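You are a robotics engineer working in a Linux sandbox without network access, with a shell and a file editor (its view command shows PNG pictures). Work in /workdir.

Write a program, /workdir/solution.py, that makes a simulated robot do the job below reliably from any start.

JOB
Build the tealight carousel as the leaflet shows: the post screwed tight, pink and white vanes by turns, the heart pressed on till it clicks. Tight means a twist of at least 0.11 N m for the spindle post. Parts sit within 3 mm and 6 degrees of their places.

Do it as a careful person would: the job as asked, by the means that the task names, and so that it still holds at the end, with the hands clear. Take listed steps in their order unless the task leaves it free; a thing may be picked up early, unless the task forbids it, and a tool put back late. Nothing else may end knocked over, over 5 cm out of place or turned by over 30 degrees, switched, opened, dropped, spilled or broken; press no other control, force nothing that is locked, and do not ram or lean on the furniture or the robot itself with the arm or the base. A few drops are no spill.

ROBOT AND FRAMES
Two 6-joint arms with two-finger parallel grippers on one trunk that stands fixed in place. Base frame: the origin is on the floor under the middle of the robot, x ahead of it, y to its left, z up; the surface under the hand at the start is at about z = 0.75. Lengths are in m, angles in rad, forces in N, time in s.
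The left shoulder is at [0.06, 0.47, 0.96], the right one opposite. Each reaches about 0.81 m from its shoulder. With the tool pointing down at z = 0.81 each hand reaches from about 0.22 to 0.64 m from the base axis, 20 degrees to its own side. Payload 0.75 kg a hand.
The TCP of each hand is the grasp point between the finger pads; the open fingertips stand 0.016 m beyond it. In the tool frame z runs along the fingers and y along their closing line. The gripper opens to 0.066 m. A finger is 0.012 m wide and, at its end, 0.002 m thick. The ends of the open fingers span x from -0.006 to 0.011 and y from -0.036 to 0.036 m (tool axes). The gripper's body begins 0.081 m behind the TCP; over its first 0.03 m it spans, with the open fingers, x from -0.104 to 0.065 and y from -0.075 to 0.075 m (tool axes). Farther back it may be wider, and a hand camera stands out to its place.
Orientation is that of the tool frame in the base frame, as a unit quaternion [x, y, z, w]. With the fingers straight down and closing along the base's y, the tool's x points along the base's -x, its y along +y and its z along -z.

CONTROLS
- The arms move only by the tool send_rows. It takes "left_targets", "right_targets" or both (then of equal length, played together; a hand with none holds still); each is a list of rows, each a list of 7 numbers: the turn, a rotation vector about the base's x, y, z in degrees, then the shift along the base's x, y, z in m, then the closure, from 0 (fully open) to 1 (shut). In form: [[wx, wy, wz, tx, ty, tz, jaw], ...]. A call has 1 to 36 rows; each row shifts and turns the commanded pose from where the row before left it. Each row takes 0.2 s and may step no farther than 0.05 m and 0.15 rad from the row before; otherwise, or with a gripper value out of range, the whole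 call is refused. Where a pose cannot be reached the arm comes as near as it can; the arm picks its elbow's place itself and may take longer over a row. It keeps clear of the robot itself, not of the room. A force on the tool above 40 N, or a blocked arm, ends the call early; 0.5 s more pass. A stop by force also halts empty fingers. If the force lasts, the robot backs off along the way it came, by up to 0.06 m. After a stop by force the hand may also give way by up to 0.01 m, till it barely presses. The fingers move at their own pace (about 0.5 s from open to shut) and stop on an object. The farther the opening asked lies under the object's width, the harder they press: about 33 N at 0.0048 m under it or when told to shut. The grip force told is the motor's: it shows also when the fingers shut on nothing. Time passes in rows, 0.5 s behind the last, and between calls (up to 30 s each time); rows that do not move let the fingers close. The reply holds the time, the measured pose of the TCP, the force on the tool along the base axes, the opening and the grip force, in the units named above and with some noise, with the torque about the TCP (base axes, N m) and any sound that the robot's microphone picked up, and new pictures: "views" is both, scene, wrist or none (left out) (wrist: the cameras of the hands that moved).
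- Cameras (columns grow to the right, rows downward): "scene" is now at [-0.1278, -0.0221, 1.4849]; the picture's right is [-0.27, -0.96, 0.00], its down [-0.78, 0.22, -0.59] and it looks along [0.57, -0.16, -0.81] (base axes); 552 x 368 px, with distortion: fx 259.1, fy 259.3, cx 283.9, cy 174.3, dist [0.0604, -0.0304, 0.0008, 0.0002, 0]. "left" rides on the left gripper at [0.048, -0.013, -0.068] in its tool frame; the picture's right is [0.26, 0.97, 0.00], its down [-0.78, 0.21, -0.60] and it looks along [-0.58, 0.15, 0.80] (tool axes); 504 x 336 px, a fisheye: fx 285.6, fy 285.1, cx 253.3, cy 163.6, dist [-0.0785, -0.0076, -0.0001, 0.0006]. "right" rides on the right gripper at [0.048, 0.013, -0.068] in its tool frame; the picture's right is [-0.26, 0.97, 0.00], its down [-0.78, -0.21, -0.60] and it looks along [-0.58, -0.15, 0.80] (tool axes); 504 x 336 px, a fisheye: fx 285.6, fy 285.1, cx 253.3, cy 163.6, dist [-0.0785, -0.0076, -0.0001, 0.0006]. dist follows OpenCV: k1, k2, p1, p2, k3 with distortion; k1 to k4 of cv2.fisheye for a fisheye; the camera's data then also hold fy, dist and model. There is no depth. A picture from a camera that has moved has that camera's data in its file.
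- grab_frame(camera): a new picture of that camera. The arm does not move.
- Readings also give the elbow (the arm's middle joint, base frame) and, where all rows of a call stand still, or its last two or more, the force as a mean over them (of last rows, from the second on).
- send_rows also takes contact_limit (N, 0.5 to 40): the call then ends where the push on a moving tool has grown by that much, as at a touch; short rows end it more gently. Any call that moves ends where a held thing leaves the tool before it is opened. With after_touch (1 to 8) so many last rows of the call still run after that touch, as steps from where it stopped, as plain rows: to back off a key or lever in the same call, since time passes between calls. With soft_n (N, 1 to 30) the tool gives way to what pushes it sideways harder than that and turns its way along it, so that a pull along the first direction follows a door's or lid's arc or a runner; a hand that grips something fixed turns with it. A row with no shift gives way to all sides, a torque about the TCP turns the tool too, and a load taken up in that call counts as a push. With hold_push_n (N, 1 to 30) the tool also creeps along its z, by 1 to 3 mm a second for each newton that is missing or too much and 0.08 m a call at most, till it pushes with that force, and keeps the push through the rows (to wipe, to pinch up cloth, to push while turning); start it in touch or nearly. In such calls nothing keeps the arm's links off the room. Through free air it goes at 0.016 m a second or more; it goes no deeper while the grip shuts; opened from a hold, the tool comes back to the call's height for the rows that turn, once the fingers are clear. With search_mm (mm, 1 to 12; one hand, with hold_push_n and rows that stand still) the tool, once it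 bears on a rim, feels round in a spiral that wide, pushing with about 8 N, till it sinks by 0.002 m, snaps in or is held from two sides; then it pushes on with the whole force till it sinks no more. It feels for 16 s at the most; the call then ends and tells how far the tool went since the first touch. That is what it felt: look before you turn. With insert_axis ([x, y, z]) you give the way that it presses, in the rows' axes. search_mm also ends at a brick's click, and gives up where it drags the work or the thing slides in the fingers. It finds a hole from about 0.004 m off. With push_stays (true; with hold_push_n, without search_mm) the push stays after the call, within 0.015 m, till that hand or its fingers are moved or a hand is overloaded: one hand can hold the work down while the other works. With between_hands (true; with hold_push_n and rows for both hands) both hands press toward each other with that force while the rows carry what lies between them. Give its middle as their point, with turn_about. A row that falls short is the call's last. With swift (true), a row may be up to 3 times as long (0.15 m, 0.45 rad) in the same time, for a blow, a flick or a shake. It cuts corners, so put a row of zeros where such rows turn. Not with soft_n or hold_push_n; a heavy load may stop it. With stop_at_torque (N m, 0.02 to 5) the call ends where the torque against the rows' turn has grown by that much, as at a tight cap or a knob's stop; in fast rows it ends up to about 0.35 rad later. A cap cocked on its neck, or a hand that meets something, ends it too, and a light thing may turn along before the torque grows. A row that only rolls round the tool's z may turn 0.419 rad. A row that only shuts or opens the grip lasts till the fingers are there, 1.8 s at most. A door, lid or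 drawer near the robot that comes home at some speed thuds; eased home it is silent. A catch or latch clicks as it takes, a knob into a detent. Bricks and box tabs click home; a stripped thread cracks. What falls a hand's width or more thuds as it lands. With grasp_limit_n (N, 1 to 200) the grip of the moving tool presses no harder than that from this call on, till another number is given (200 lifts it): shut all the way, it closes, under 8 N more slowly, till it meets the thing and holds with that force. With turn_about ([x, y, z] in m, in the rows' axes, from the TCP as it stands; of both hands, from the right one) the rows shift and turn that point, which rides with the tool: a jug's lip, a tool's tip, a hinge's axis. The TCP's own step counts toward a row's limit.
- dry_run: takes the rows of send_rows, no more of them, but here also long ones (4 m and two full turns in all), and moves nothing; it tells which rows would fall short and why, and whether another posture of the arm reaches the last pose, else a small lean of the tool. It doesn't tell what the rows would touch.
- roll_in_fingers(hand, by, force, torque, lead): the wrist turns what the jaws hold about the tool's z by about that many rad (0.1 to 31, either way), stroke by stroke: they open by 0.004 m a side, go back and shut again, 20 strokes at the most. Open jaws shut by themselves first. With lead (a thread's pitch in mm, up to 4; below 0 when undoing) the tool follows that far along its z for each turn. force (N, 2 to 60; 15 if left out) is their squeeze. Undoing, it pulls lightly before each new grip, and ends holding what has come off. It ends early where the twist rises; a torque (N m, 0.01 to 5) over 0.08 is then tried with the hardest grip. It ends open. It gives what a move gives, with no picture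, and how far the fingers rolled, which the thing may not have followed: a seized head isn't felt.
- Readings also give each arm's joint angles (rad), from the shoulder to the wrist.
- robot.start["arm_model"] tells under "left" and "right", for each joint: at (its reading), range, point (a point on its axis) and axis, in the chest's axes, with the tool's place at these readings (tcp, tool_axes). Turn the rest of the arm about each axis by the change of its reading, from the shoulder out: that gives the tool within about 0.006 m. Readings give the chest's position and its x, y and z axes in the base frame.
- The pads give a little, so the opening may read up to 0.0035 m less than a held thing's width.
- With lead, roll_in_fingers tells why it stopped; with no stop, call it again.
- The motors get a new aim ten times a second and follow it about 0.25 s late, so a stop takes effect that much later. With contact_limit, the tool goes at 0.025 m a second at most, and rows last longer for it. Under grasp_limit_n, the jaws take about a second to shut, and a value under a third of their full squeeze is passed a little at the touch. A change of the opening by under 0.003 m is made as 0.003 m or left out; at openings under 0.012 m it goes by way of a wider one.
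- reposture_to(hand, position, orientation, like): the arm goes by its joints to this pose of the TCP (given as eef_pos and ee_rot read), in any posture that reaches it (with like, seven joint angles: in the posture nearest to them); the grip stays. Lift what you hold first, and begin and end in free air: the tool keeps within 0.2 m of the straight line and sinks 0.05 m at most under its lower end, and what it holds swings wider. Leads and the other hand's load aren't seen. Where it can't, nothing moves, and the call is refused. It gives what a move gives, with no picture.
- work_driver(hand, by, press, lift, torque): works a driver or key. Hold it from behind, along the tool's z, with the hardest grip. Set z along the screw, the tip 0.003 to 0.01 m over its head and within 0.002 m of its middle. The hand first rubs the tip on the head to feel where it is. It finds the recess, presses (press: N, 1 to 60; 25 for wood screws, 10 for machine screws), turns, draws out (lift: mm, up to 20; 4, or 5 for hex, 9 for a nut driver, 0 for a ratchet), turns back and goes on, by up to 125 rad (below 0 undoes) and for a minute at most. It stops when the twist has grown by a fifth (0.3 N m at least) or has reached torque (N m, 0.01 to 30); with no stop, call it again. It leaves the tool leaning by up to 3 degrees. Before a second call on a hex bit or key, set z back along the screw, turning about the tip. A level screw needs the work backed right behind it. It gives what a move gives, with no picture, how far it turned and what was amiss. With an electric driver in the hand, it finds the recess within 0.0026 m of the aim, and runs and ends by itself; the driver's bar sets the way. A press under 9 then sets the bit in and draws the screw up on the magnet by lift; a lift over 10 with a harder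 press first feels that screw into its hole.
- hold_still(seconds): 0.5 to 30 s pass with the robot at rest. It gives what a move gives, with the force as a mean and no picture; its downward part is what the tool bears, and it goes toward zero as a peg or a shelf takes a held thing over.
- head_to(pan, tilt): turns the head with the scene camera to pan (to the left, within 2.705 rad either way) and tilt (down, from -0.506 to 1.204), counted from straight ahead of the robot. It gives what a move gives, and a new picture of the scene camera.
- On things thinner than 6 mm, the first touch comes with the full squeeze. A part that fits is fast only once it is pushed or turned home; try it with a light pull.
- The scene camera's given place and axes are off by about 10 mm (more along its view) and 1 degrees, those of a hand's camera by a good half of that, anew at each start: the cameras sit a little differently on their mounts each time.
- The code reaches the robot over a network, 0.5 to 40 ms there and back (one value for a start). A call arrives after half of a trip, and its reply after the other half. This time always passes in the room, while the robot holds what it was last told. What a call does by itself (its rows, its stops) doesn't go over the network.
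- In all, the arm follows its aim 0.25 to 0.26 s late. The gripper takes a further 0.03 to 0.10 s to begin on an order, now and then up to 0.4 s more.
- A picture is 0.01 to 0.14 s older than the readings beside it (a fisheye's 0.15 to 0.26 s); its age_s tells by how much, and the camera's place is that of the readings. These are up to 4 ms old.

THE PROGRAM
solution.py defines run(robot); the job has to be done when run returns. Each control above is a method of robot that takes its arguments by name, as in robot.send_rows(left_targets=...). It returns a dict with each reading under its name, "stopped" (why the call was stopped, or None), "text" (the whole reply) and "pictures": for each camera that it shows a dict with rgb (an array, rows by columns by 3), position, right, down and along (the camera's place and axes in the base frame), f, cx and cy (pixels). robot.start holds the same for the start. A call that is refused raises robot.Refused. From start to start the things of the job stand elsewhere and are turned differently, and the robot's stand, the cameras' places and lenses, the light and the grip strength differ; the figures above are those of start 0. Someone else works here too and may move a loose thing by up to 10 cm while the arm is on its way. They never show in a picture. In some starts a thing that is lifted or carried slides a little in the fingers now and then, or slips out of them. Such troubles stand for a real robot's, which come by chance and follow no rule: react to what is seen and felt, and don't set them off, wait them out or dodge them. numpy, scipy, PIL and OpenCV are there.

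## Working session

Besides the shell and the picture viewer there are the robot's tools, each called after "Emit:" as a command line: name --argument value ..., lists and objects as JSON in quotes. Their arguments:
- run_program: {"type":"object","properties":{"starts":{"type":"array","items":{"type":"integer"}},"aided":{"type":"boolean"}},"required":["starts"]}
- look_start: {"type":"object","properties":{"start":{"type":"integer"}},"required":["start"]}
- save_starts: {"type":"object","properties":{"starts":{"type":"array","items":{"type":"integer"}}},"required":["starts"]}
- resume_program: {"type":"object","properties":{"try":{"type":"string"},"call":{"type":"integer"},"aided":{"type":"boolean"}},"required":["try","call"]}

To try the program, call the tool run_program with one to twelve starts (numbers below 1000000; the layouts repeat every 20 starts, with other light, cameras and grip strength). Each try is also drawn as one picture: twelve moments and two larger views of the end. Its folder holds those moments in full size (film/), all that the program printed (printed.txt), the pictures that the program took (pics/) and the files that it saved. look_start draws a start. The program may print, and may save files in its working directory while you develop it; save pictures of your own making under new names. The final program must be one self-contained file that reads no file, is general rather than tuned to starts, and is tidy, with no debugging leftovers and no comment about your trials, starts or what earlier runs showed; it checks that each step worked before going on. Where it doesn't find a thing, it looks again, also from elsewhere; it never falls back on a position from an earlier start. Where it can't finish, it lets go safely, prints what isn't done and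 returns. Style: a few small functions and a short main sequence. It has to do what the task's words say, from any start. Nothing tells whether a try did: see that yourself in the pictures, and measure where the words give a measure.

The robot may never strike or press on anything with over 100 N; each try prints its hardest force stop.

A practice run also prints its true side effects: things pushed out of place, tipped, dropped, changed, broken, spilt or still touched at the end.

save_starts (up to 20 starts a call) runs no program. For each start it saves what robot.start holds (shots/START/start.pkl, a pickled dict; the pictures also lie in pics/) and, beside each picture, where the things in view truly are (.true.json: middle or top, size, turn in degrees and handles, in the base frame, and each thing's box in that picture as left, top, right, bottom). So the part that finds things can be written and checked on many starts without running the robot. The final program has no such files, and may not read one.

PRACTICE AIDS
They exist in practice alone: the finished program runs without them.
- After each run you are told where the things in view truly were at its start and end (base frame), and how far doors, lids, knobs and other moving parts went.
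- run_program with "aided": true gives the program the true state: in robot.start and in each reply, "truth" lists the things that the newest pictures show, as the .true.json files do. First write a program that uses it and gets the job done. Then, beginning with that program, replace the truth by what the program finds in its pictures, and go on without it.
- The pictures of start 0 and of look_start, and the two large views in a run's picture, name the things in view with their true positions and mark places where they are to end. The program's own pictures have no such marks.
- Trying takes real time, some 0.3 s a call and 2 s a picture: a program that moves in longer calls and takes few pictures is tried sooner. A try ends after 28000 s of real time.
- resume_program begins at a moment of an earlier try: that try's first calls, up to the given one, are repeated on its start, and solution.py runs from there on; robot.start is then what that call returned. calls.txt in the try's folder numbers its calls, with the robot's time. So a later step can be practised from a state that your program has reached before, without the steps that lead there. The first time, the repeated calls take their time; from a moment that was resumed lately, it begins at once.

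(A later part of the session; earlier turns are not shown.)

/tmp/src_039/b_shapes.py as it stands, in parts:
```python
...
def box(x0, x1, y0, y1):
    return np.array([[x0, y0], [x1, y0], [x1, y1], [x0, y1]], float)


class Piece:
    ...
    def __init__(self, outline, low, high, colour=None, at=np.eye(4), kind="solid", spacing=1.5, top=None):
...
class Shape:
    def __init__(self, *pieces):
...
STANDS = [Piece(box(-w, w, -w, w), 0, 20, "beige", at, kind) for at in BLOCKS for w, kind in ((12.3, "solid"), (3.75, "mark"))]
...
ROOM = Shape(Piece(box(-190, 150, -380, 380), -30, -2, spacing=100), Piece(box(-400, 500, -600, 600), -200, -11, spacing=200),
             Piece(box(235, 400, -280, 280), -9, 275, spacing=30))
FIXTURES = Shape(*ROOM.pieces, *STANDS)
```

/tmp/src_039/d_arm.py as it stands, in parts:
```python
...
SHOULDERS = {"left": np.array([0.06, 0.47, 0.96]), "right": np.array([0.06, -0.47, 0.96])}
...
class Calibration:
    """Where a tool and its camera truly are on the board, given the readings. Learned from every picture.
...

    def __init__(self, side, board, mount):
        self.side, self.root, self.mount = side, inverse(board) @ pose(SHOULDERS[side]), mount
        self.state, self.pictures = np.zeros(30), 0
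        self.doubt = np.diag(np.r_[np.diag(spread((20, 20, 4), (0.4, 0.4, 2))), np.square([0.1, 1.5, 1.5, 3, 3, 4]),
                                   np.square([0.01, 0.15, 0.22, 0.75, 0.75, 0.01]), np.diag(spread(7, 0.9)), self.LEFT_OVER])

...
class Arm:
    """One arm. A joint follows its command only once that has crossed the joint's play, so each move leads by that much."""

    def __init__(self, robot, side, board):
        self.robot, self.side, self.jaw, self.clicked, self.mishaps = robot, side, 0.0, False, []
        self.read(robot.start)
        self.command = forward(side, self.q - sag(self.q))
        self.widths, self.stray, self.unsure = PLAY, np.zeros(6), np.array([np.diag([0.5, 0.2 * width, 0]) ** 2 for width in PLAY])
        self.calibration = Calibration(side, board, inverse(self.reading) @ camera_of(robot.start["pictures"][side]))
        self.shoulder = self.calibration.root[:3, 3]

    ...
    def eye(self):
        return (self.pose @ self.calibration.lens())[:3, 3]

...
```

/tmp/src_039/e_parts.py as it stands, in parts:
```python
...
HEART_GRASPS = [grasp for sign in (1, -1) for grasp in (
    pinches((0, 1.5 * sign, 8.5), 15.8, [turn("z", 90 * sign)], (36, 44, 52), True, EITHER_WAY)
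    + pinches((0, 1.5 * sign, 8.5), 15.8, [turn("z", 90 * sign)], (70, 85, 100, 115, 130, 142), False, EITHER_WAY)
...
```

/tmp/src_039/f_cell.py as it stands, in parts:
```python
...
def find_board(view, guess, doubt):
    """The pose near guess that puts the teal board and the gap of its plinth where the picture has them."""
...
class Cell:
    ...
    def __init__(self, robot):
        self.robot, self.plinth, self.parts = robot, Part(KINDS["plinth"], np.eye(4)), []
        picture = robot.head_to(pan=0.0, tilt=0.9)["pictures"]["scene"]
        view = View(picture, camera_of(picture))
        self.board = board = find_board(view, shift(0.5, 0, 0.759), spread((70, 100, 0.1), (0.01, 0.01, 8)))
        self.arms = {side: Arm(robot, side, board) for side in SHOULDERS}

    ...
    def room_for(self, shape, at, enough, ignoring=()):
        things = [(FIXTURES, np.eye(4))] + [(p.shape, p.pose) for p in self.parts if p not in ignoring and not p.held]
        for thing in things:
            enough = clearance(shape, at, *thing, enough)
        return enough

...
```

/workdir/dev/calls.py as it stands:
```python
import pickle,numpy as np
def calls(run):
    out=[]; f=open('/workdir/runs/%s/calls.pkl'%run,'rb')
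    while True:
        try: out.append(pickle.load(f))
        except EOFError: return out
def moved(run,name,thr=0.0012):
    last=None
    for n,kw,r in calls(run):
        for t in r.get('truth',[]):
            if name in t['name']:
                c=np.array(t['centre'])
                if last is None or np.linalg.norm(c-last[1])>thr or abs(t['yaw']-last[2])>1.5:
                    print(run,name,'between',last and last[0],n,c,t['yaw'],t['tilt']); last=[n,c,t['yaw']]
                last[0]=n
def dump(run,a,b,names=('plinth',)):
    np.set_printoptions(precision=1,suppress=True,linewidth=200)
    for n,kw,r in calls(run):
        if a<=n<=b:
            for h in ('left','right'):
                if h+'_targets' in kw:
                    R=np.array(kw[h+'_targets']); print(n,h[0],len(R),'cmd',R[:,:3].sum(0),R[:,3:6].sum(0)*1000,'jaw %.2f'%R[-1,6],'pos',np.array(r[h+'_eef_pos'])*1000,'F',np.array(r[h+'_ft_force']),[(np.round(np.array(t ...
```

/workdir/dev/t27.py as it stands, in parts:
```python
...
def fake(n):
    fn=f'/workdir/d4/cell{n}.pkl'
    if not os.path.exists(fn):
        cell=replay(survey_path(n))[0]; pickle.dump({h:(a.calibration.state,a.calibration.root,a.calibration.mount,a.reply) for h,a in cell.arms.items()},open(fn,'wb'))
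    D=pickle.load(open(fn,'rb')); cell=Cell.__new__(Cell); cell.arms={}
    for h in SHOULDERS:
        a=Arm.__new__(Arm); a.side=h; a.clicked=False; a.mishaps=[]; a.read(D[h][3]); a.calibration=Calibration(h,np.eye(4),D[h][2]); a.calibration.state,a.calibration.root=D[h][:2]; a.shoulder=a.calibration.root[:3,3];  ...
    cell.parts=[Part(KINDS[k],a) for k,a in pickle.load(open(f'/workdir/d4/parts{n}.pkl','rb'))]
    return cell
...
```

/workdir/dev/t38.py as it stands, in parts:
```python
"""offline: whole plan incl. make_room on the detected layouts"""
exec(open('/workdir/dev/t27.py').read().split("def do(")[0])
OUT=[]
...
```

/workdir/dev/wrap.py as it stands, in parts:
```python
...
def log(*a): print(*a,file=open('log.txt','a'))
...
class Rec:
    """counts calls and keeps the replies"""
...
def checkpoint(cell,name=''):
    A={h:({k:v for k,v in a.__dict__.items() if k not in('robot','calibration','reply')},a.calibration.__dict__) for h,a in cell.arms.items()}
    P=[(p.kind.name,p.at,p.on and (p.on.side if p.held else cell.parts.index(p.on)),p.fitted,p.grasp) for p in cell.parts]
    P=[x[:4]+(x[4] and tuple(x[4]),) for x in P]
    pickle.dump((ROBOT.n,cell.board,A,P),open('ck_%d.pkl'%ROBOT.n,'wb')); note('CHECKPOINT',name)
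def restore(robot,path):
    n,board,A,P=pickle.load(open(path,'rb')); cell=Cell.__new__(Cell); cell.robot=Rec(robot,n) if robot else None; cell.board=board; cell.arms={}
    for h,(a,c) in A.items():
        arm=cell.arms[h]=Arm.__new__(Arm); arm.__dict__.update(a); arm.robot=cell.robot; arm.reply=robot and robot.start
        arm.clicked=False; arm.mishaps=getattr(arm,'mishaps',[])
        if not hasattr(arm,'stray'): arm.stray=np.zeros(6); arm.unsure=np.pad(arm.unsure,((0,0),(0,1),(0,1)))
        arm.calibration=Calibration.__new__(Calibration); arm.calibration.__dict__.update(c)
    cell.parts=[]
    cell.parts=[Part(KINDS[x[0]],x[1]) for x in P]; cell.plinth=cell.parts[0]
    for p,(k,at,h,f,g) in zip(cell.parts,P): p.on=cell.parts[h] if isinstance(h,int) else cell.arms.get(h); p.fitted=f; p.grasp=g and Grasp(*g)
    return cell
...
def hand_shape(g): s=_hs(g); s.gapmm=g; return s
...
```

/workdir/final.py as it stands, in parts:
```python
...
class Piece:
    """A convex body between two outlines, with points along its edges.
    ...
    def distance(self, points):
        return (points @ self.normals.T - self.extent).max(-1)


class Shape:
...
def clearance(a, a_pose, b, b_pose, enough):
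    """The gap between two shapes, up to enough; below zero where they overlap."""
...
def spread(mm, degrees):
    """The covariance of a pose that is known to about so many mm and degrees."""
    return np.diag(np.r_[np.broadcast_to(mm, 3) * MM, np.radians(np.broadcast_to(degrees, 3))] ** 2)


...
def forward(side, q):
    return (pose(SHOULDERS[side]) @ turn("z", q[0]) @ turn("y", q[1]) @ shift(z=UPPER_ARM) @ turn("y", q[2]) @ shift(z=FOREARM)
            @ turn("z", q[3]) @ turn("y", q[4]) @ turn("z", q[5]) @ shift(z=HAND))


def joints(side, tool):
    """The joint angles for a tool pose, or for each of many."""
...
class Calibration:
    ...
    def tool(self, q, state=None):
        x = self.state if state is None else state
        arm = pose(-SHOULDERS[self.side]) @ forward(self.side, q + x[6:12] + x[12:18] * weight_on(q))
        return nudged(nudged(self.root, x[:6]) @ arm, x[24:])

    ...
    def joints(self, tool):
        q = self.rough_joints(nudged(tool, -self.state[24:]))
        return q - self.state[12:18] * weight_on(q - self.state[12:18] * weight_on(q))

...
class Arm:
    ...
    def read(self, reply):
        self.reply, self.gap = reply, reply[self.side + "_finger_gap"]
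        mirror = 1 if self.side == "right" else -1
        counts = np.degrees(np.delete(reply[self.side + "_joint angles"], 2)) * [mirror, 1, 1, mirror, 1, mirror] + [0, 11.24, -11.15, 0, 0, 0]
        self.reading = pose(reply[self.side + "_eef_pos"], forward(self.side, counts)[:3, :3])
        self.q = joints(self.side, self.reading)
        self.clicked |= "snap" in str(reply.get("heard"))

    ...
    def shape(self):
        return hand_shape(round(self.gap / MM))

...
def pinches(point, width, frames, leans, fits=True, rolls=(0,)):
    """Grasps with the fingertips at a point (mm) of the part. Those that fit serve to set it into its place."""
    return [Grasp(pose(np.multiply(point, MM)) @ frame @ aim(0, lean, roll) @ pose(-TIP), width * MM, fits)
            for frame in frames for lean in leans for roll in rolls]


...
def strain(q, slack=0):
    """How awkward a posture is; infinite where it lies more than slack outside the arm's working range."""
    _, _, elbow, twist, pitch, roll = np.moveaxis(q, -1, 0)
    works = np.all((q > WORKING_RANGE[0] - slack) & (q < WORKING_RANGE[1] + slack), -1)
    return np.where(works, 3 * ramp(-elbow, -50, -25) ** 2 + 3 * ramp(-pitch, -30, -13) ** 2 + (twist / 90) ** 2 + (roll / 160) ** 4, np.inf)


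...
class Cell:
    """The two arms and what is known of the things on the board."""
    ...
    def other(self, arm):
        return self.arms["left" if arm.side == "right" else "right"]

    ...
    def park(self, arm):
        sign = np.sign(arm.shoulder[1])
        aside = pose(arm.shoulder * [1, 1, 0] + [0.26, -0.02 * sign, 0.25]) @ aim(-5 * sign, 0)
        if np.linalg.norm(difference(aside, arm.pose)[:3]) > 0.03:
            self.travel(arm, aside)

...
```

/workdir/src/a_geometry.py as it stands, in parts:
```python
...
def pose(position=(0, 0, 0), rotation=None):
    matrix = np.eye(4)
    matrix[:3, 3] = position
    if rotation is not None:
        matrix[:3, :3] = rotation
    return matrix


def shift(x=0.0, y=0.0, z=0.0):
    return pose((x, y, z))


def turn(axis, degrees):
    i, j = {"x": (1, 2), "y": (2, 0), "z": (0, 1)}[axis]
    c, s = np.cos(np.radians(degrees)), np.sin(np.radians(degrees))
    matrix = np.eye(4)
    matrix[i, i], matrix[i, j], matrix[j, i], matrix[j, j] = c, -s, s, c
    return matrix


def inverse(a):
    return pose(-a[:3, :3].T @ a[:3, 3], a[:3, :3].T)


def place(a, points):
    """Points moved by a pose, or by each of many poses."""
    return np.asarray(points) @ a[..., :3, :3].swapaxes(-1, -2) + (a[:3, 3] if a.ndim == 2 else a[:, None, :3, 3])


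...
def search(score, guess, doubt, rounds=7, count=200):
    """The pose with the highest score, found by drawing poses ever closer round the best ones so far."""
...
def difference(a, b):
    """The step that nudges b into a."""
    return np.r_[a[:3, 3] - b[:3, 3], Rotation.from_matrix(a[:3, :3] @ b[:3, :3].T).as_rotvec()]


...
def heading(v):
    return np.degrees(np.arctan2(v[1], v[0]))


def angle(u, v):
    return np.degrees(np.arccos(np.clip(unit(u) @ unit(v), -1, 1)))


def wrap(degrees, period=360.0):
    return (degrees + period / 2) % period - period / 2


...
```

View /workdir/v/a.png

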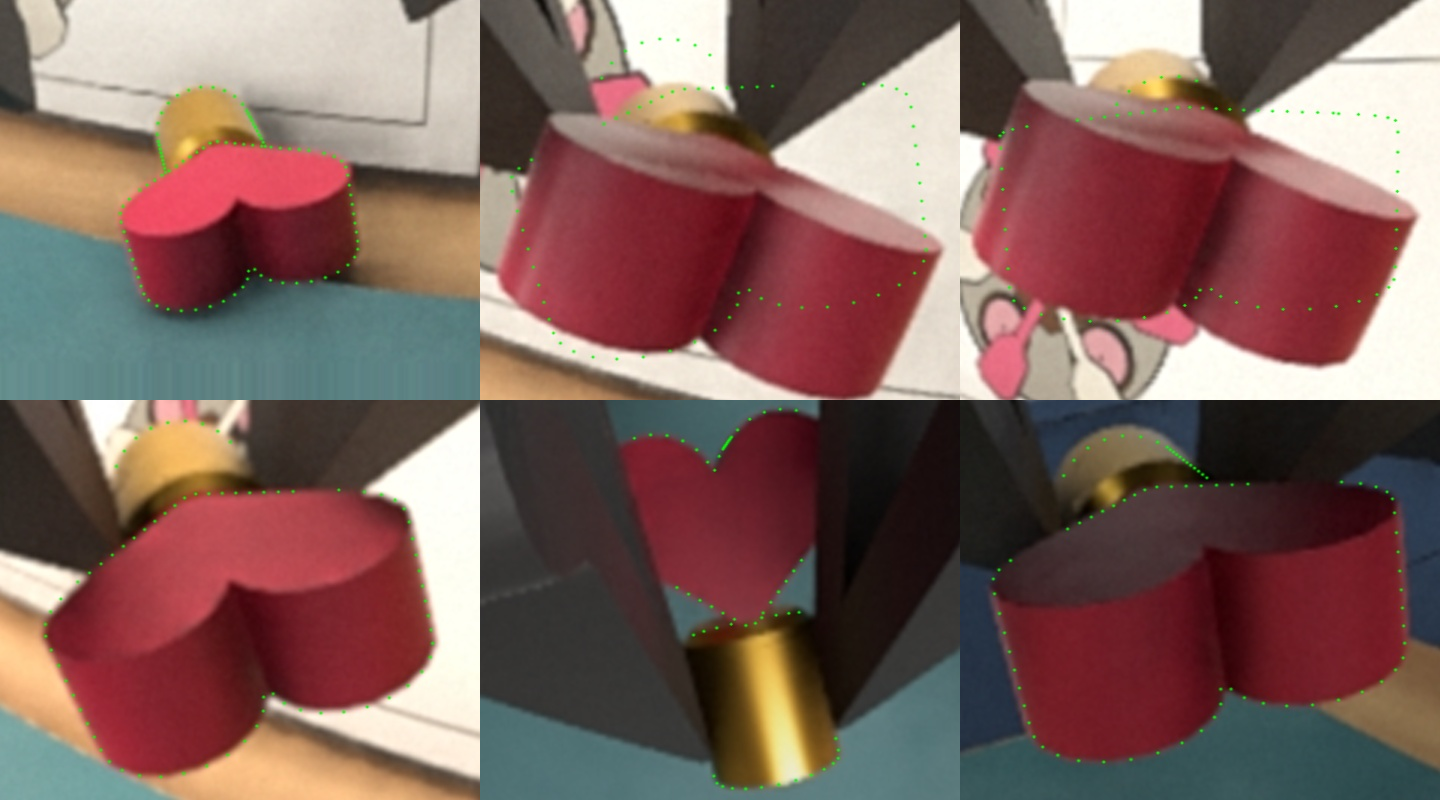

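```bash
cd /workdir; cat > solution.py <<'E'
exec(open('/workdir/dev/wrap.py').read())
def run(robot):
    out=[]; rng=np.random.default_rng(0)
    cell=Cell(Rec(robot))
    for side,arm in cell.arms.items():
        cell.park(cell.other(arm))
        sign=np.sign(arm.shoulder[1])
        for k in range(110):
            y=sign*rng.uniform(-0.1,0.42); z=rng.uniform(0.765,0.86); tilt=rng.uniform(15,62); roll=rng.choice([0,180,0,180,90,-90])+rng.uniform(-15,15)
            far=pose([0.48,y,z])@aim(heading(np.array([0.3,y,z])-SHOULDERS[side])*rng.uniform(0,1)+rng.uniform(-25,25),tilt,roll)
            near=shift(-0.25)@far
            if not np.isfinite(strain(joints(side,far))): continue
            qs=np.linspace(joints(side,arm.command),joints(side,shift(z=0.1)@far),6)[1:]
            path=[forward(side,q) for q in qs]+[far]+[shift(-0.01*j)@far for j in range(1,26)]
            rows=[]; last=arm.command
            for p in path:
                d=difference(p,last); rows.append([*np.degrees(d[3:]).tolist(),*d[:3].tolist(),0.5]); last=p
            try: r=robot.dry_run(**{side+'_targets':rows})
            except robot.Refused as e: log('refused',e); continue
            out.append((side,path,r['text']))
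    pickle.dump(out,open('dry.pkl','wb'))
E
```

```text
(no output)
```

Emit:
run_program --starts '[3]' --aided true

```text
start 3: the program ran to its end; ended at 9 s after 123 calls; force stops 0; side effects: none; picture: runs/041_start3/film.png
truly, at the start (base frame, m): pink tealight middle [0.357, 0.12, 0.77], turned 18.0 degrees; pink tealight middle [0.402, 0.058, 0.77], turned 22.0 degrees; pink tealight middle [0.341, -0.093, 0.768], turned 79.0 degrees; pink tealight middle [0.351, -0.152, 0.77], turned -108.0 degrees; rotor hub middle [0.605, -0.346, 0.768], turned -105.0 degrees; pink vane middle [0.573, -0.143, 0.77], turned -33.0 degrees; white vane middle [0.552, 0.143, 0.77], turned -26.0 degrees; pink vane middle [0.513, 0.235, 0.77], turned -36.0 degrees; white vane middle [0.506, -0.247, 0.78], turned 0.0 degrees; pink vane middle [0.488, -0.367, 0.77], turned -168.0 degrees; white vane middle [0.603, 0.29, 0.77], turned -94.0 degrees; spindle post middle [0.63, 0.135, 0.828], turned -90.0 degrees; heart finial middle [0.428, -0.183, 0.767], turned 176.0 degrees; carousel kit board middle [0.52, -0.015, 0.764], turned -90.0 degrees; carousel plinth middle [0.54, -0.015, 0.775], turned -90.0 degrees
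truly, at the end (base frame, m): pink tealight middle [0.357, 0.12, 0.77], turned 18.0 degrees; pink tealight middle [0.402, 0.058, 0.77], turned 22.0 degrees; pink tealight middle [0.341, -0.093, 0.768], turned 79.0 degrees; pink tealight middle [0.351, -0.152, 0.77], turned -108.0 degrees; rotor hub middle [0.605, -0.346, 0.768], turned -105.0 degrees; pink vane middle [0.573, -0.143, 0.77], turned -33.0 degrees; white vane middle [0.552, 0.143, 0.77], turned -26.0 degrees; pink vane middle [0.513, 0.235, 0.77], turned -36.0 degrees; white vane middle [0.506, -0.247, 0.78], turned 0.0 degrees; pink vane middle [0.488, -0.367, 0.77], turned -168.0 degrees; white vane middle [0.603, 0.29, 0.77], turned -94.0 degrees; spindle post middle [0.63, 0.135, 0.828], turned -90.0 degrees; heart finial middle [0.428, -0.183, 0.767], turned 176.0 degrees
```

```bash
cd /workdir; export OMP_NUM_THREADS=1; python - <<'E'
exec(open('/workdir/dev/wrap.py').read())
import re
D=pickle.load(open('runs/041_start3/dry.pkl','rb')); print(len(D)); print(D[0][2][:900]); print(D[5][2][:900])
E
```

```text
120
left hand would fall short: row 30, 31 (row 30: the arm would meet the robot's body; short by 0.01 m and 0.0 rad; no clear posture reaches the last pose from here; it does with the tool turned by [-0.349, 0.349, -0.157] rad about the base axes)
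left hand would fall short: row 29, 30, 31 (row 29: the arm would meet the robot's body; short by 0.009 m and 0.0 rad; no clear posture reaches the last pose from here; it does with the tool turned by [-0.017, 0.524, -0.017] rad about the base axes)
```

```bash
cd /workdir; export OMP_NUM_THREADS=1; cat > dev/t61.py <<'E'
exec(open('/workdir/dev/wrap.py').read())
import re,collections
D=pickle.load(open('runs/041_start3/dry.pkl','rb')); C=[]; why=collections.Counter()
for side,path,text in D:
    m=re.search(r'\(row (\d+): (.*?); short by (\S+) m',text)
    why[m and m[2]]+=1
    if m and 'body' in m[2] and int(m[1])>6: C.append((side,shift(float(m[3]))@path[int(m[1])-1]))
    elif not m: C.append((None,path[-1]))
print(why)
H=hand_shape(33)
rows=[]
for side,t in C:
    P=place(t,H.points); k=np.argmin(P[:,0]+0.3*P[:,2]); q=joints(side or 'left',t)
    if side: rows.append((P[k,2],side[0],np.round(t[:3,3]*1000).astype(int),int(angle(t[:3,2],-UP)),int(q[5]),np.round(P[k]*1000).astype(int),np.round(H.points[k]*1000).astype(int)))
for r in sorted(rows,key=lambda r:r[0])[::3]: print(*r[1:])
from scipy.optimize import minimize
def cl(x):
    B=Shape(Piece(box(-200,x[0],-600,600),0,x[1],spacing=1000))
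    return np.array([B.pieces[0].distance(place(t,H.points)).min() for s,t in C])*1000
hit=np.array([s is not None for s,t in C])
for x0 in (120,140,160,180):
    for z0 in (850,880,910,940,960):
        c=cl([x0,z0]); print(x0,z0,np.percentile(c[hit],[0,10,50,90,100]).round(0),np.percentile(c[~hit],[0,10,50]).round(0))
E
python dev/t61.py
```

```text
Counter({"the arm would meet the robot's body": 71, None: 34, 'joint 6 at its end (1 is at the shoulder)': 13, "the arm can't take that pose from this posture": 1, 'joint 4 at its end (1 is at the shoulder)': 1})
r [261  90 787] 55 26 [180  16 800] [-30 -75 -75]
r [ 341 -208  785] 43 -53 [ 162 -180  812] [-111  -20 -145]
l [337 201 783] 39 46 [162 161 824] [-111  -20 -145]
r [ 320 -359  817] 48 3 [ 163 -450  829] [-111  -23 -142]
l [282 218 801] 41 -13 [170 357 834] [-111   23 -142]
l [278 157 810] 53 3 [173 235 838] [ -30   75 -107]
l [340 273 803] 38 48 [163 293 846] [-111   20 -145]
l [250 231 791] 16 -33 [161 210 851] [ 28 -75 -75]
r [317 -18 768] 23 -124 [168 -77 853] [-111  -23 -142]
l [341 -25 836] 46 73 [159  -7 855] [-111  -20 -145]
r [ 318 -255  841] 45 -37 [ 136 -244  865] [-111  -20 -145]
r [258 -41 802] 23 158 [148 -68 872] [  28  -75 -107]
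r [255  41 815] 41 89 [143   8 879] [  28   75 -107]
l [281 -62 788] 41 -4 [126 -68 883] [-111  -23 -142]
r [ 304 -354  848] 37 62 [ 155 -446  896] [-111  -23 -142]
l [301 205 776] 46 -87 [114 262 905] [  25  -36 -230]
l [266  13 799] 25 37 [124 -21 907] [-111  -23 -142]
r [ 286 -151  775] 41 138 [ 111 -193  919] [  30   36 -225]
r [301  20 790] 45 31 [109  28 924] [  25   36 -230]
l [300 246 786] 42 -68 [117 266 931] [  25  -36 -230]
r [320  19 859] 58 -59 [124 -63 947] [ -32  -36 -225]
l [276 147 777] 32 -129 [129 163 958] [  30  -31 -230]
r [ 235 -260  859] 47 38 [  36 -259  982] [ -27   36 -230]
l [240  69 833] 37 -91 [ 80 127 988] [  30  -36 -225]
120 850 [-16.  18.  34.  48.  56.] [-7.  1. 21.]
120 880 [-32.   4.  28.  48.  56.] [-34. -22.   6.]
120 910 [-43.  -2.  25.  43.  56.] [-45. -40.   1.]
120 940 [-50. -11.  17.  43.  56.] [-58. -51.  -3.]
120 960 [-50. -14.  15.  43.  56.] [-66. -57.  -8.]
140 850 [-16.   7.  20.  30.  36.] [-8. -3. 14.]
140 880 [-46.  -6.  13.  28.  36.] [-37. -25.  -3.]
140 910 [-57. -19.   8.  27.  36.] [-59. -52. -17.]
140 940 [-66. -24.   2.  23.  36.] [-69. -64. -20.]
140 960 [-70. -31.  -3.  23.  36.] [-78. -71. -23.]
160 850 [-17.  -4.   5.  13.  21.] [-14.  -7.  10.]
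160 880 [-46. -18.  -3.  10.  16.] [-37. -31. -15.]
160 910 [-68. -31. -10.   8.  16.] [-67. -53. -29.]
160 940 [-80. -40. -12.   6.  16.] [-82. -77. -38.]
160 960 [-86. -44. -18.   3.  16.] [-89. -84. -40.]
180 850 [-25. -18. -11.   2.  17.] [-16.  -7.   5.]
180 880 [-46. -28. -18.  -9.  -3.] [-44. -35. -17.]
180 910 [-76. -42. -26. -12.  -4.] [-67. -59. -39.]
180 940 [-92. -56. -32. -12.  -4.] [-94. -82. -54.]
180 960 [-100.  -60.  -32.  -14.   -4.] [-102.  -97.  -58.]
```

```bash
cd /workdir; export OMP_NUM_THREADS=1; cat > dev/t62.py <<'E'
exec(open('/workdir/dev/t61.py').read().split('H=hand_shape')[0])
exec(open('/workdir/dev/calls.py').read())
P=[(s,t,1) for s,t in C if s]
why=collections.Counter()
for d in sorted(glob.glob('runs/03[458]_*'))+['runs/040_start74']:
    for n,kw,r in calls(d[5:]):
        for h in SHOULDERS:
            if h+'_targets' in kw:
                o=[v for k,v in r.items() if k.startswith(h) and 'out of reach' in k]
                if o: why[re.search(r'\(row \d+: (.*?)[;)]',o[0])[1]]+=1
                t=rd(r,h)
                if t[0,3]<0.42: P.append((h,t,2*int(bool(o) and 'body' in o[0])))
print(why,len(P))
def limbs(s,t):
    q=joints(s,t); return np.r_[place(t,hand_shape(33).points),place(pose(SHOULDERS[s])@turn('z',q[0])@turn('y',q[1])@shift(z=UPPER_ARM)@turn('y',q[2]),FOREARM_SHAPE.points)]
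L=[limbs(s,t) for s,t,k in P]; K=np.array([k for s,t,k in P])
for x0 in (150,160,170):
    for z0 in (830,850,870):
        B=Piece(box(-200,x0,-600,600),0,z0,spacing=1000); c=np.array([B.distance(l).min() for l in L])*1000
        print(x0,z0,'dry hits',np.percentile(c[K==1],[0,10,50,90,100]).round(0),'real hits',np.percentile(c[K==2],[0,50,100]).round(0),'fine',np.percentile(c[K==0],[0,0.5,2,10]).round(0))
E
python dev/t62.py
```

```text
Counter({"the arm would meet the robot's body": 71, None: 34, 'joint 6 at its end (1 is at the shoulder)': 13, "the arm can't take that pose from this posture": 1, 'joint 4 at its end (1 is at the shoulder)': 1})
Counter({"the arm would meet the robot's body": 61, "the arm can't take that pose from this posture": 2, 'joint 6 at its end (1 is at the shoulder': 1}) 8536
150 830 dry hits [ 2. 10. 17. 27. 38.] real hits [-4.  9. 15.] fine [-3. 24. 40. 74.]
150 850 dry hits [-16.   2.  12.  21.  27.] real hits [-13.  -0.   9.] fine [-13.  14.  32.  69.]
150 870 dry hits [-36.  -8.   7.  20.  26.] real hits [-20. -10.   9.] fine [-20.   0.  23.  65.]
160 830 dry hits [-5.  2.  9. 22. 37.] real hits [-8.  3. 10.] fine [-3. 20. 36. 67.]
160 850 dry hits [-17.  -4.   5.  13.  21.] real hits [-18.  -6.   3.] fine [-17.   9.  25.  61.]
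160 870 dry hits [-36. -13.  -0.  10.  16.] real hits [-26. -15.  -1.] fine [-26.  -2.  17.  56.]
170 830 dry hits [-15.  -4.   3.  18.  36.] real hits [-8. -3.  2.] fine [-3. 13. 29. 60.]
170 850 dry hits [-18. -10.  -3.   7.  18.] real hits [-24. -11.  -5.] fine [-23.   4.  20.  54.]
170 870 dry hits [-36. -18.  -8.   1.   7.] real hits [-33. -20. -11.] fine [-33.  -6.  12.  49.]
```

```bash
cd /workdir; export OMP_NUM_THREADS=1; python - <<'E'
exec(open('/workdir/dev/wrap.py').read())
import re,collections
use=collections.defaultdict(list)
for f in sorted(glob.glob('/workdir/runs/03[458]_*/log.txt')):
    L=open(f).read().split('\n'); g=None
    for i,l in enumerate(L):
        m=re.search(r'\] plan (.*?) (left|right) (\w+) (\d+)',l)
        if m: g=(m[1].split()[-1],int(m[4]))
        if 'clear away' in l: g=None
        if 'gripped' in l and g:
            nx=next((x for x in L[i+1:i+6] if ' fit ' in x),'')
            m=re.search(r'sup (\S+) n \d+ \[(.*?)\] \[(.*?)\]',nx)
            use[g].append((float(m[1]),np.linalg.norm(np.array(m[2].split(),float)),np.linalg.norm(np.array(m[3].split(),float))) if m else (0,99,99)); g=None
for name in ('pink vane','heart','post','hub'):
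    k=KINDS[name]
    for i,g in enumerate(k.grasps if name not in('post','hub') else k.grasps[:3+2*(name=='hub')]):
        if name=='heart' and i<30: continue
        w=round(g.width*1000)
        closed=[round(1000*clearance(hand_shape(w+1),g.tool,Shape(p),np.eye(4),0.01),1) for p in k.shape.bodies]
        opened=round(1000*min(clearance(hand_shape(min(w+11,66)),g.tool@shift(z=-b),k.shape,np.eye(4),0.01) for b in (0,.005,.01,.02,.03,.04)),1)
        u=np.array(use[name.split()[-1],i]+(use['heart',i-30] if name=='heart' else []))
        print(name[:5],i,w,'FIT' if g.fits else '   ',[float(c) for c in closed],opened,len(u),*( ['sup %.2f'%u[:,0].min(),'mm',np.sort(u[:,1])[-2:].round(1),'deg',np.sort(u[:,2])[-3:].round(0)] if len(u) else []))
E
```

```text
pink  0 10 FIT [2.5, 0.6, 1.5] 1.7 0
pink  1 10 FIT [2.5, 0.5, 4.3] 5.0 10 sup 0.46 mm [1.4 2.1] deg [2. 2. 3.]
pink  2 10 FIT [2.8, 0.6, 4.2] 5.1 0
pink  3 10 FIT [2.9, 0.5, 6.6] 5.1 29 sup 0.55 mm [1.7 2.9] deg [1. 1. 7.]
pink  4 10 FIT [3.2, 0.6, 6.6] 5.0 0
pink  5 10 FIT [3.2, 0.5, 9.2] 5.0 37 sup 0.50 mm [2.5 7.2] deg [3. 5. 7.]
pink  6 10 FIT [3.5, 0.6, 9.1] 5.0 1 sup 0.80 mm [0.] deg [0.]
pink  7 10 FIT [3.4, 0.5, 10.0] 5.0 58 sup 0.59 mm [1.7 2.7] deg [1. 3. 4.]
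pink  8 10     [4.5, 0.6, 10.0] 5.1 5 sup 0.63 mm [0.5 0.6] deg [0. 1. 1.]
pink  9 10     [4.5, 0.5, 10.0] 5.1 3 sup 0.97 mm [0.2 0.5] deg [0. 1. 1.]
pink  10 10     [2.8, 0.6, 10.0] 5.0 4 sup 0.00 mm [ 0.5 99. ] deg [ 0.  1. 99.]
pink  11 10     [2.8, 0.5, 10.0] 5.0 1 sup 0.95 mm [0.5] deg [0.]
pink  12 10     [1.7, 0.6, 10.0] 5.1 0
pink  13 10     [1.7, 0.5, 10.0] 5.1 7 sup 0.86 mm [0.7 0.8] deg [1. 1. 1.]
pink  14 10     [9.3, 0.6, -0.6] 1.0 0
pink  15 10     [9.2, 0.5, 0.7] 2.8 0
pink  16 10     [8.4, 0.6, 1.5] 3.6 13 sup 0.55 mm [0.5 0.6] deg [1. 1. 1.]
pink  17 10     [8.5, 0.5, 2.3] 4.7 1 sup 1.00 mm [0.4] deg [0.]
pink  18 10     [7.9, 0.6, 2.5] 5.0 7 sup 0.76 mm [0.5 0.7] deg [1. 1. 1.]
pink  19 10     [7.8, 0.5, 3.3] 5.1 1 sup 1.00 mm [0.6] deg [0.]
pink  20 10     [7.1, 0.6, 4.0] 5.0 4 sup 0.84 mm [0.5 0.8] deg [0. 0. 1.]
pink  21 10     [6.6, 0.5, 4.2] 5.0 1 sup 0.94 mm [0.3] deg [0.]
pink  22 10     [8.8, 0.6, 1.5] 3.7 2 sup 0.89 mm [0.1 0.9] deg [0. 1.]
pink  23 10     [6.5, 0.5, 2.4] 4.7 0
pink  24 10     [4.1, 0.6, 2.6] 5.1 0
pink  25 10     [3.3, 0.5, 3.3] 5.1 0
pink  26 10     [3.2, 0.6, 4.0] 5.0 0
pink  27 10     [2.9, 0.5, 4.1] 5.0 0
pink  28 13     [7.1, 0.6, 0.7] 3.7 0
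pink  29 13     [7.4, 0.5, 2.0] 4.6 0
pink  30 13     [7.5, 0.6, 3.1] 5.0 6 sup 0.77 mm [1.6 4.9] deg [1. 3. 8.]
pink  31 13     [6.8, 0.5, 3.8] 5.0 8 sup 0.00 mm [ 2.5 99. ] deg [ 1.  7. 99.]
pink  32 13     [5.6, 0.6, 4.1] 5.2 1 sup 0.97 mm [0.7] deg [0.]
pink  33 13     [4.3, 0.5, 4.5] 4.3 6 sup 0.71 mm [0.6 0.6] deg [0. 1. 1.]
pink  34 13     [3.2, 0.6, 5.0] 3.2 6 sup 0.00 mm [99. 99.] deg [ 2. 99. 99.]
pink  35 13     [2.2, 0.5, 5.0] 2.2 25 sup 0.00 mm [ 2. 99.] deg [ 2.  7. 99.]
pink  36 13     [1.0, 0.6, 5.3] 1.0 0
pink  37 13     [-0.4, 0.5, 4.8] -0.4 9 sup 0.78 mm [1.1 2.1] deg [1. 1. 2.]
pink  38 13     [10.0, 0.5, 0.3] 2.6 1 sup 0.63 mm [0.7] deg [2.]
pink  39 13     [10.0, 0.5, 0.3] 2.8 2 sup 0.92 mm [0.4 2.3] deg [1. 4.]
pink  40 13     [10.0, 0.6, 0.1] 3.7 0
pink  41 13     [10.0, 0.5, 1.2] 4.2 0
pink  42 13     [10.0, 0.6, 1.8] 4.8 2 sup 0.87 mm [0.7 1.2] deg [1. 2.]
pink  43 13     [10.0, 0.5, 2.2] 5.1 3 sup 0.91 mm [0.4 2.8] deg [0. 1. 5.]
pink  44 13     [8.8, 0.5, 2.6] 5.1 2 sup 0.92 mm [0.6 0.8] deg [0. 1.]
pink  45 13     [6.8, 0.5, 2.8] 5.1 3 sup 0.82 mm [0.4 1.6] deg [0. 0. 2.]
pink  46 13     [5.3, 0.6, 2.8] 5.0 0
pink  47 13     [3.6, 0.5, 3.0] 3.6 3 sup 0.77 mm [0.5 0.8] deg [0. 1. 2.]
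pink  48 2     [10.0, 10.0, 0.4] 5.0 3 sup 0.81 mm [0.2 0.4] deg [0. 0. 0.]
pink  49 2     [10.0, 10.0, 0.4] 5.0 1 sup 0.59 mm [0.1] deg [0.]
pink  50 2     [10.0, 10.0, 0.4] 5.4 1 sup 0.92 mm [0.1] deg [0.]
pink  51 2     [10.0, 10.0, 0.4] 5.3 1 sup 0.73 mm [0.7] deg [1.]
pink  52 2     [10.0, 10.0, 0.4] 4.9 0
pink  53 2     [10.0, 10.0, 0.4] 4.9 2 sup 0.79 mm [0.1 3.6] deg [0. 3.]
pink  54 7     [0.3, 1.2, 10.0] 1.2 0
pink  55 7     [0.3, 1.2, 10.0] 1.3 0
pink  56 7     [0.3, 2.0, 10.0] 2.0 0
pink  57 7     [0.3, 2.0, 10.0] 2.0 3 sup 0.66 mm [0.9 1.3] deg [1. 1. 1.]
pink  58 7     [0.3, 2.6, 10.0] 2.6 4 sup 0.00 mm [ 0.5 99. ] deg [ 0.  1. 99.]
pink  59 7     [0.3, 2.4, 10.0] 2.4 0
pink  60 7     [0.3, 5.5, 10.0] 4.9 0
pink  61 7     [0.3, 5.5, 10.0] 4.9 0
pink  62 7     [0.3, 2.4, 10.0] 2.4 0
pink  63 7     [0.3, 2.6, 10.0] 2.6 1 sup 0.97 mm [0.4] deg [0.]
pink  64 7     [0.3, 2.0, 10.0] 2.0 0
pink  65 7     [0.3, 2.0, 10.0] 2.0 0
pink  66 7     [0.3, 1.2, 10.0] 1.3 1 sup 0.96 mm [0.3] deg [2.]
pink  67 7     [0.3, 1.2, 10.0] 1.2 1 sup 0.65 mm [6.5] deg [1.]
heart 30 16 FIT [0.5, -4.2, -4.2, -2.1] -0.0 0
heart 31 16 FIT [0.5, -2.5, -2.5, -1.9] 0.4 0
heart 32 16 FIT [0.4, -2.6, -2.6, -2.0] 0.5 0
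heart 33 16 FIT [0.4, -0.2, -0.2, -0.5] 1.6 1 sup 0.57 mm [0.3] deg [1.]
heart 34 16 FIT [0.5, -0.2, -0.2, -0.8] 1.5 13 sup 0.67 mm [1.7 1.8] deg [1. 1. 5.]
heart 35 16 FIT [0.5, 1.8, 1.8, 1.2] 3.2 6 sup 0.80 mm [1.2 1.4] deg [1. 1. 7.]
heart 36 16     [0.4, 3.9, 3.9, 2.8] 5.0 0
heart 37 16     [0.4, 6.1, 6.1, 4.2] 5.0 1 sup 0.89 mm [0.6] deg [0.]
heart 38 16     [0.6, 7.5, 7.5, 5.0] 5.0 3 sup 0.72 mm [0.7 0.7] deg [1. 1. 1.]
heart 39 16     [0.6, 9.5, 9.5, 5.7] 5.0 0
heart 40 16     [0.5, 10.0, 10.0, 6.1] 5.0 2 sup 0.86 mm [1.  1.9] deg [1. 1.]
heart 41 16     [0.5, 10.0, 10.0, 6.6] 5.0 0
heart 42 16     [0.4, 10.0, 10.0, 7.3] 4.9 0
heart 43 16     [0.4, 10.0, 10.0, 7.7] 4.9 0
heart 44 16     [0.5, 10.0, 10.0, 7.6] 4.9 0
heart 45 16     [0.5, 10.0, 10.0, 7.6] 4.9 0
heart 46 16     [0.4, 10.0, 10.0, 7.6] 5.0 0
heart 47 16     [0.4, 10.0, 10.0, 7.6] 5.0 0
heart 48 42     [0.1, 0.4, 0.7, 6.5] 4.3 0
heart 49 42     [0.1, 0.4, 0.7, 6.5] 4.3 0
heart 50 42     [0.1, 0.3, 0.7, 6.5] 4.3 0
heart 51 42     [0.1, 0.3, 0.7, 6.5] 4.3 0
heart 52 42     [0.2, 0.2, 0.5, 6.5] 4.2 1 sup 0.90 mm [0.4] deg [0.]
heart 53 42     [0.2, 0.2, 0.4, 6.5] 4.2 1 sup 0.67 mm [0.7] deg [1.]
heart 54 42     [0.2, 0.4, 0.2, 6.5] 4.2 1 sup 0.94 mm [0.6] deg [1.]
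heart 55 42     [0.2, 0.5, 0.2, 6.5] 4.2 1 sup 0.89 mm [0.5] deg [0.]
heart 56 42     [0.1, 0.7, 0.3, 6.5] 4.3 1 sup 0.92 mm [0.6] deg [1.]
heart 57 42     [0.1, 0.7, 0.3, 6.5] 4.3 1 sup 0.92 mm [0.3] deg [1.]
heart 58 42     [0.1, 0.7, 0.4, 6.5] 4.3 0
heart 59 42     [0.1, 0.7, 0.4, 6.5] 4.3 0
post 0 24 FIT [10.0, 5.1, 0.3, 10.0] 4.8 1 sup 0.70 mm [1.] deg [1.]
post 1 24 FIT [10.0, 5.2, 0.3, 10.0] 4.8 1 sup 0.64 mm [1.] deg [1.]
post 2 24 FIT [10.0, 5.2, 0.3, 10.0] 4.8 4 sup 0.57 mm [1.  1.2] deg [0. 1. 1.]
hub 0 57 FIT [0.3] 4.2 0
hub 1 57 FIT [0.3] 4.1 1 sup 0.93 mm [1.1] deg [0.]
hub 2 57 FIT [0.3] 3.9 1 sup 0.90 mm [0.4] deg [0.]
hub 3 57 FIT [0.3] 3.9 5 sup 0.85 mm [1.1 4.5] deg [0. 0. 2.]
hub 4 57 FIT [0.3] 3.9 3 sup 0.79 mm [0.7 0.9] deg [0. 0. 0.]
```

```bash
cd /workdir; export OMP_NUM_THREADS=1; python - <<'E'
exec(open('/workdir/dev/wrap.py').read())
for lean in (48,52,55,58):
    for roll in (0,180):
        g=pinches((0,1.5,8.5),15.8,[turn('z',90)],[lean],True,[roll])[0]
        print(lean,roll,[round(1000*min(clearance(hand_shape(gap),HEART_HOME@g.tool,VANES['pink'],turn('z',a)@SOCKETS[0],0.02) for a in range(0,360,4)),1) for gap in (15,25)],
          round(1000*clearance(hand_shape(15),g.tool,Shape(*HEART.pieces[1:]),np.eye(4),0.02),1))
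E
```

```text
48 0 [np.float64(2.2), np.float64(0.3)] -1.9
48 180 [np.float64(1.4), np.float64(-0.1)] -0.1
52 0 [np.float64(1.8), np.float64(0.1)] -1.0
52 180 [np.float64(0.9), np.float64(-0.4)] 0.6
55 0 [np.float64(1.4), np.float64(-0.2)] -0.5
55 180 [np.float64(0.4), np.float64(-0.7)] 1.2
58 0 [np.float64(1.0), np.float64(-0.4)] 0.3
58 180 [np.float64(-0.1), np.float64(-1.0)] 1.7
```

```bash
cd /workdir; export OMP_NUM_THREADS=1; python - <<'E'
def sub(f,a,b):
    s=open(f).read(); assert s.count(a)==1,(f,a,s.count(a)); open(f,'w').write(s.replace(a,b))
sub('src/e_parts.py','(36, 44, 52), True','[52], True')
sub('src/b_shapes.py','FIXTURES = Shape(*ROOM.pieces, *STANDS)\n','FIXTURES = Shape(*ROOM.pieces, *STANDS)\nTRUNK = Shape(Piece(box(-100, 165, -600, 600), 600, 855, spacing=200))\n')
sub('src/f_cell.py','things = [(FIXTURES, np.eye(4))] + ','things = [(FIXTURES, np.eye(4)), (TRUNK, self.base)] + ')
sub('src/f_cell.py','''        self.board = board = find_board(view, shift(0.5, 0, 0.759), spread((70, 100, 0.1), (0.01, 0.01, 8)))
        self.arms = {side: Arm(robot, side, board) for side in SHOULDERS}''','''        self.base = inverse(find_board(view, shift(0.5, 0, 0.759), spread((70, 100, 0.1), (0.01, 0.01, 8))))
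        self.arms = {side: Arm(robot, side, self.base) for side in SHOULDERS}''')
f='src/d_arm.py'
sub(f,'def __init__(self, side, board, mount):','def __init__(self, side, base, mount):')
sub(f,'inverse(board) @ pose(SHOULDERS[side]), mount','base @ pose(SHOULDERS[side]), mount')
sub(f,'def __init__(self, robot, side, board):','def __init__(self, robot, side, base):')
sub(f,'Calibration(side, board, ','Calibration(side, base, ')
f='dev/wrap.py'
sub(f,'ROBOT.n,cell.board,A,P','ROBOT.n,inverse(cell.base),A,P'); sub(f,'cell.board=board','cell.base=inverse(board)')
sub('dev/t27.py','cell.arms[h]=a\n','cell.arms[h]=a; cell.base=a.calibration.root@pose(-SHOULDERS[h])\n')
E
grep -n "board" src/*.py | grep -v '"""\|#' | head -20
(python dev/t38.py {0..9} > /tmp/a.txt 2>&1 & python dev/t38.py {10..19} > /tmp/b.txt 2>&1; wait); cat /tmp/a.txt /tmp/b.txt; ls runs/040_start74/ck*
```

```text
src/f_cell.py:20:def find_board(view, guess, doubt):
src/f_cell.py:36:        self.base = inverse(find_board(view, shift(0.5, 0, 0.759), spread((70, 100, 0.1), (0.01, 0.01, 8))))
src/f_cell.py:122:            known.learn(view, KIT, camera, (12, 8, 5, 3, 2), find_board(view, np.eye(4), 3 * known.expected(camera)[1]))
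src/h_skills.py:13:    on_board = not part.on and not on_plinth(cell, part) or part is cell.plinth
src/h_skills.py:14:    shape = WAX if part.shape is TEALIGHT and not on_board else part.shape
src/h_skills.py:19:    seen = found.support > (max(part.kind.sure - 0.3, 0.4) if on_board else 0.28) and found.count > 20
0  tR tR tR tR  pL hR pR>-74R>-38R pL>-38R pR>-38R wR>-38R wL!>-38L wL>-38L hR>R 14s
1  tL tR tL tR [p@0,-176:piR>-74] pL hR pR pL>-38L pR>-74L>-38L wL>-38L wR>-38L wL>-38L hR>L>L 13s
2  tL tR tL tL [p@-41,-141:piR>-74] pL hR pL>-38L pR>-38R pR>-38R wL>-74L>-38L wL>-38L wR hR 11s
3  tL tR tR tL  pL hR pR>-74R>-38R pL>-38L pR>-38R wL>-38L wL>-38L wR>-38R hR>R 12s
4  tL tL tL tL  pL hR pR>-38R pL pR>-38L wL>-38L wL>-38L wR>-38L hL 10s
5  tL tL tL tL [w@-53,145:whL>-74] pL hR pR>-38L pL pR>-38R wL>-38L wR>-38R wL>-38L hRt 13s
6  tL tL tL tR [h@134,75:][p@-19,-139:piR>-74] pL hR pL>-38L pR>-38R pR>-38R wR>-38L wL>-38L wL hLt>L 15s
7  tL tR tL tR  pL hR pL>-38L pR pRt>-38R wL>-74L>-38L wR>-38R wL hR 10s
8  tR tR tR tR [h@22,-122:heR>][w@41,-241:piR>-38][w@41,-241:whR>-74] pL hR pL>-38L pR>-38R pR>-38R wR>-38R wL>-38L wL>-38R hR>R 19s
9  tL tL tL tL  pL hR>L pL>-38L pR pRt>-38L wL>-38L wL>-38L wR>-38L hR>L 10s
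10  tL tL tL tL  pL hR pL>-38L pRt>-38R pR>-38R wLt>-38L wL>-38L wR>-38R hR>L 12s
11  tR tR tR tR  pL hR pL>-38L pR>-38R pR>-38R wL>-38L wR wL>-74L>-38L hR 11s
12  tR tL tR tR  pL hR pL>-38R pRt>-38R>-38R pR wR>-38R wL>-38L wL>-38L hR 13s
13  tR tR tR tL [w@-47,144:whRt!>-74] pL hR pR>-38R pR>-38R pL>-38L wR>-38R wL>-38L wR>-38R hR 15s
14  tL tR tR tL [w@24,153:] pL hR pR>-74R>-38R pR>-38R pL>-38L wL>-74L>-38L wL>-38L wR>-38R hR 16s
15  tL tR tL tL  pL hR pR>-38R pL pRt>-38R wL>-38L wL>-38L wR>-38L hR>L 11s
16  tL tL tL tL [h@113,35:heLt>] pL hR pL>-38L pR>-38L pRt>-38L wL>-38L wL>-38L wR>-38L hL>L 14s
17  tL tL tL tL [h@124,28:poL>][h@124,28:heL>] pL hR pL>-38L pR>-38L pRt>-38L wL>-38L wL>-38L wR! hR>L 13s
18  tR tL tR tR [h@25,-111:heR>] pL hR pL pR pRt>-38R wL>-38L wR>-38R wL hR>R 9s
19  tL tL tL tL  pL hR pL>-38L pR!>-74R>-38R pRt>-38R wL>-38L wL>-74L>-38L wR>-38R hR 16s
runs/040_start74/ck_113.pkl
runs/040_start74/ck_155.pkl
runs/040_start74/ck_186.pkl
runs/040_start74/ck_225.pkl
runs/040_start74/ck_255.pkl
runs/040_start74/ck_295.pkl
runs/040_start74/ck_82.pkl
runs/040_start74/ck_97.pkl
```

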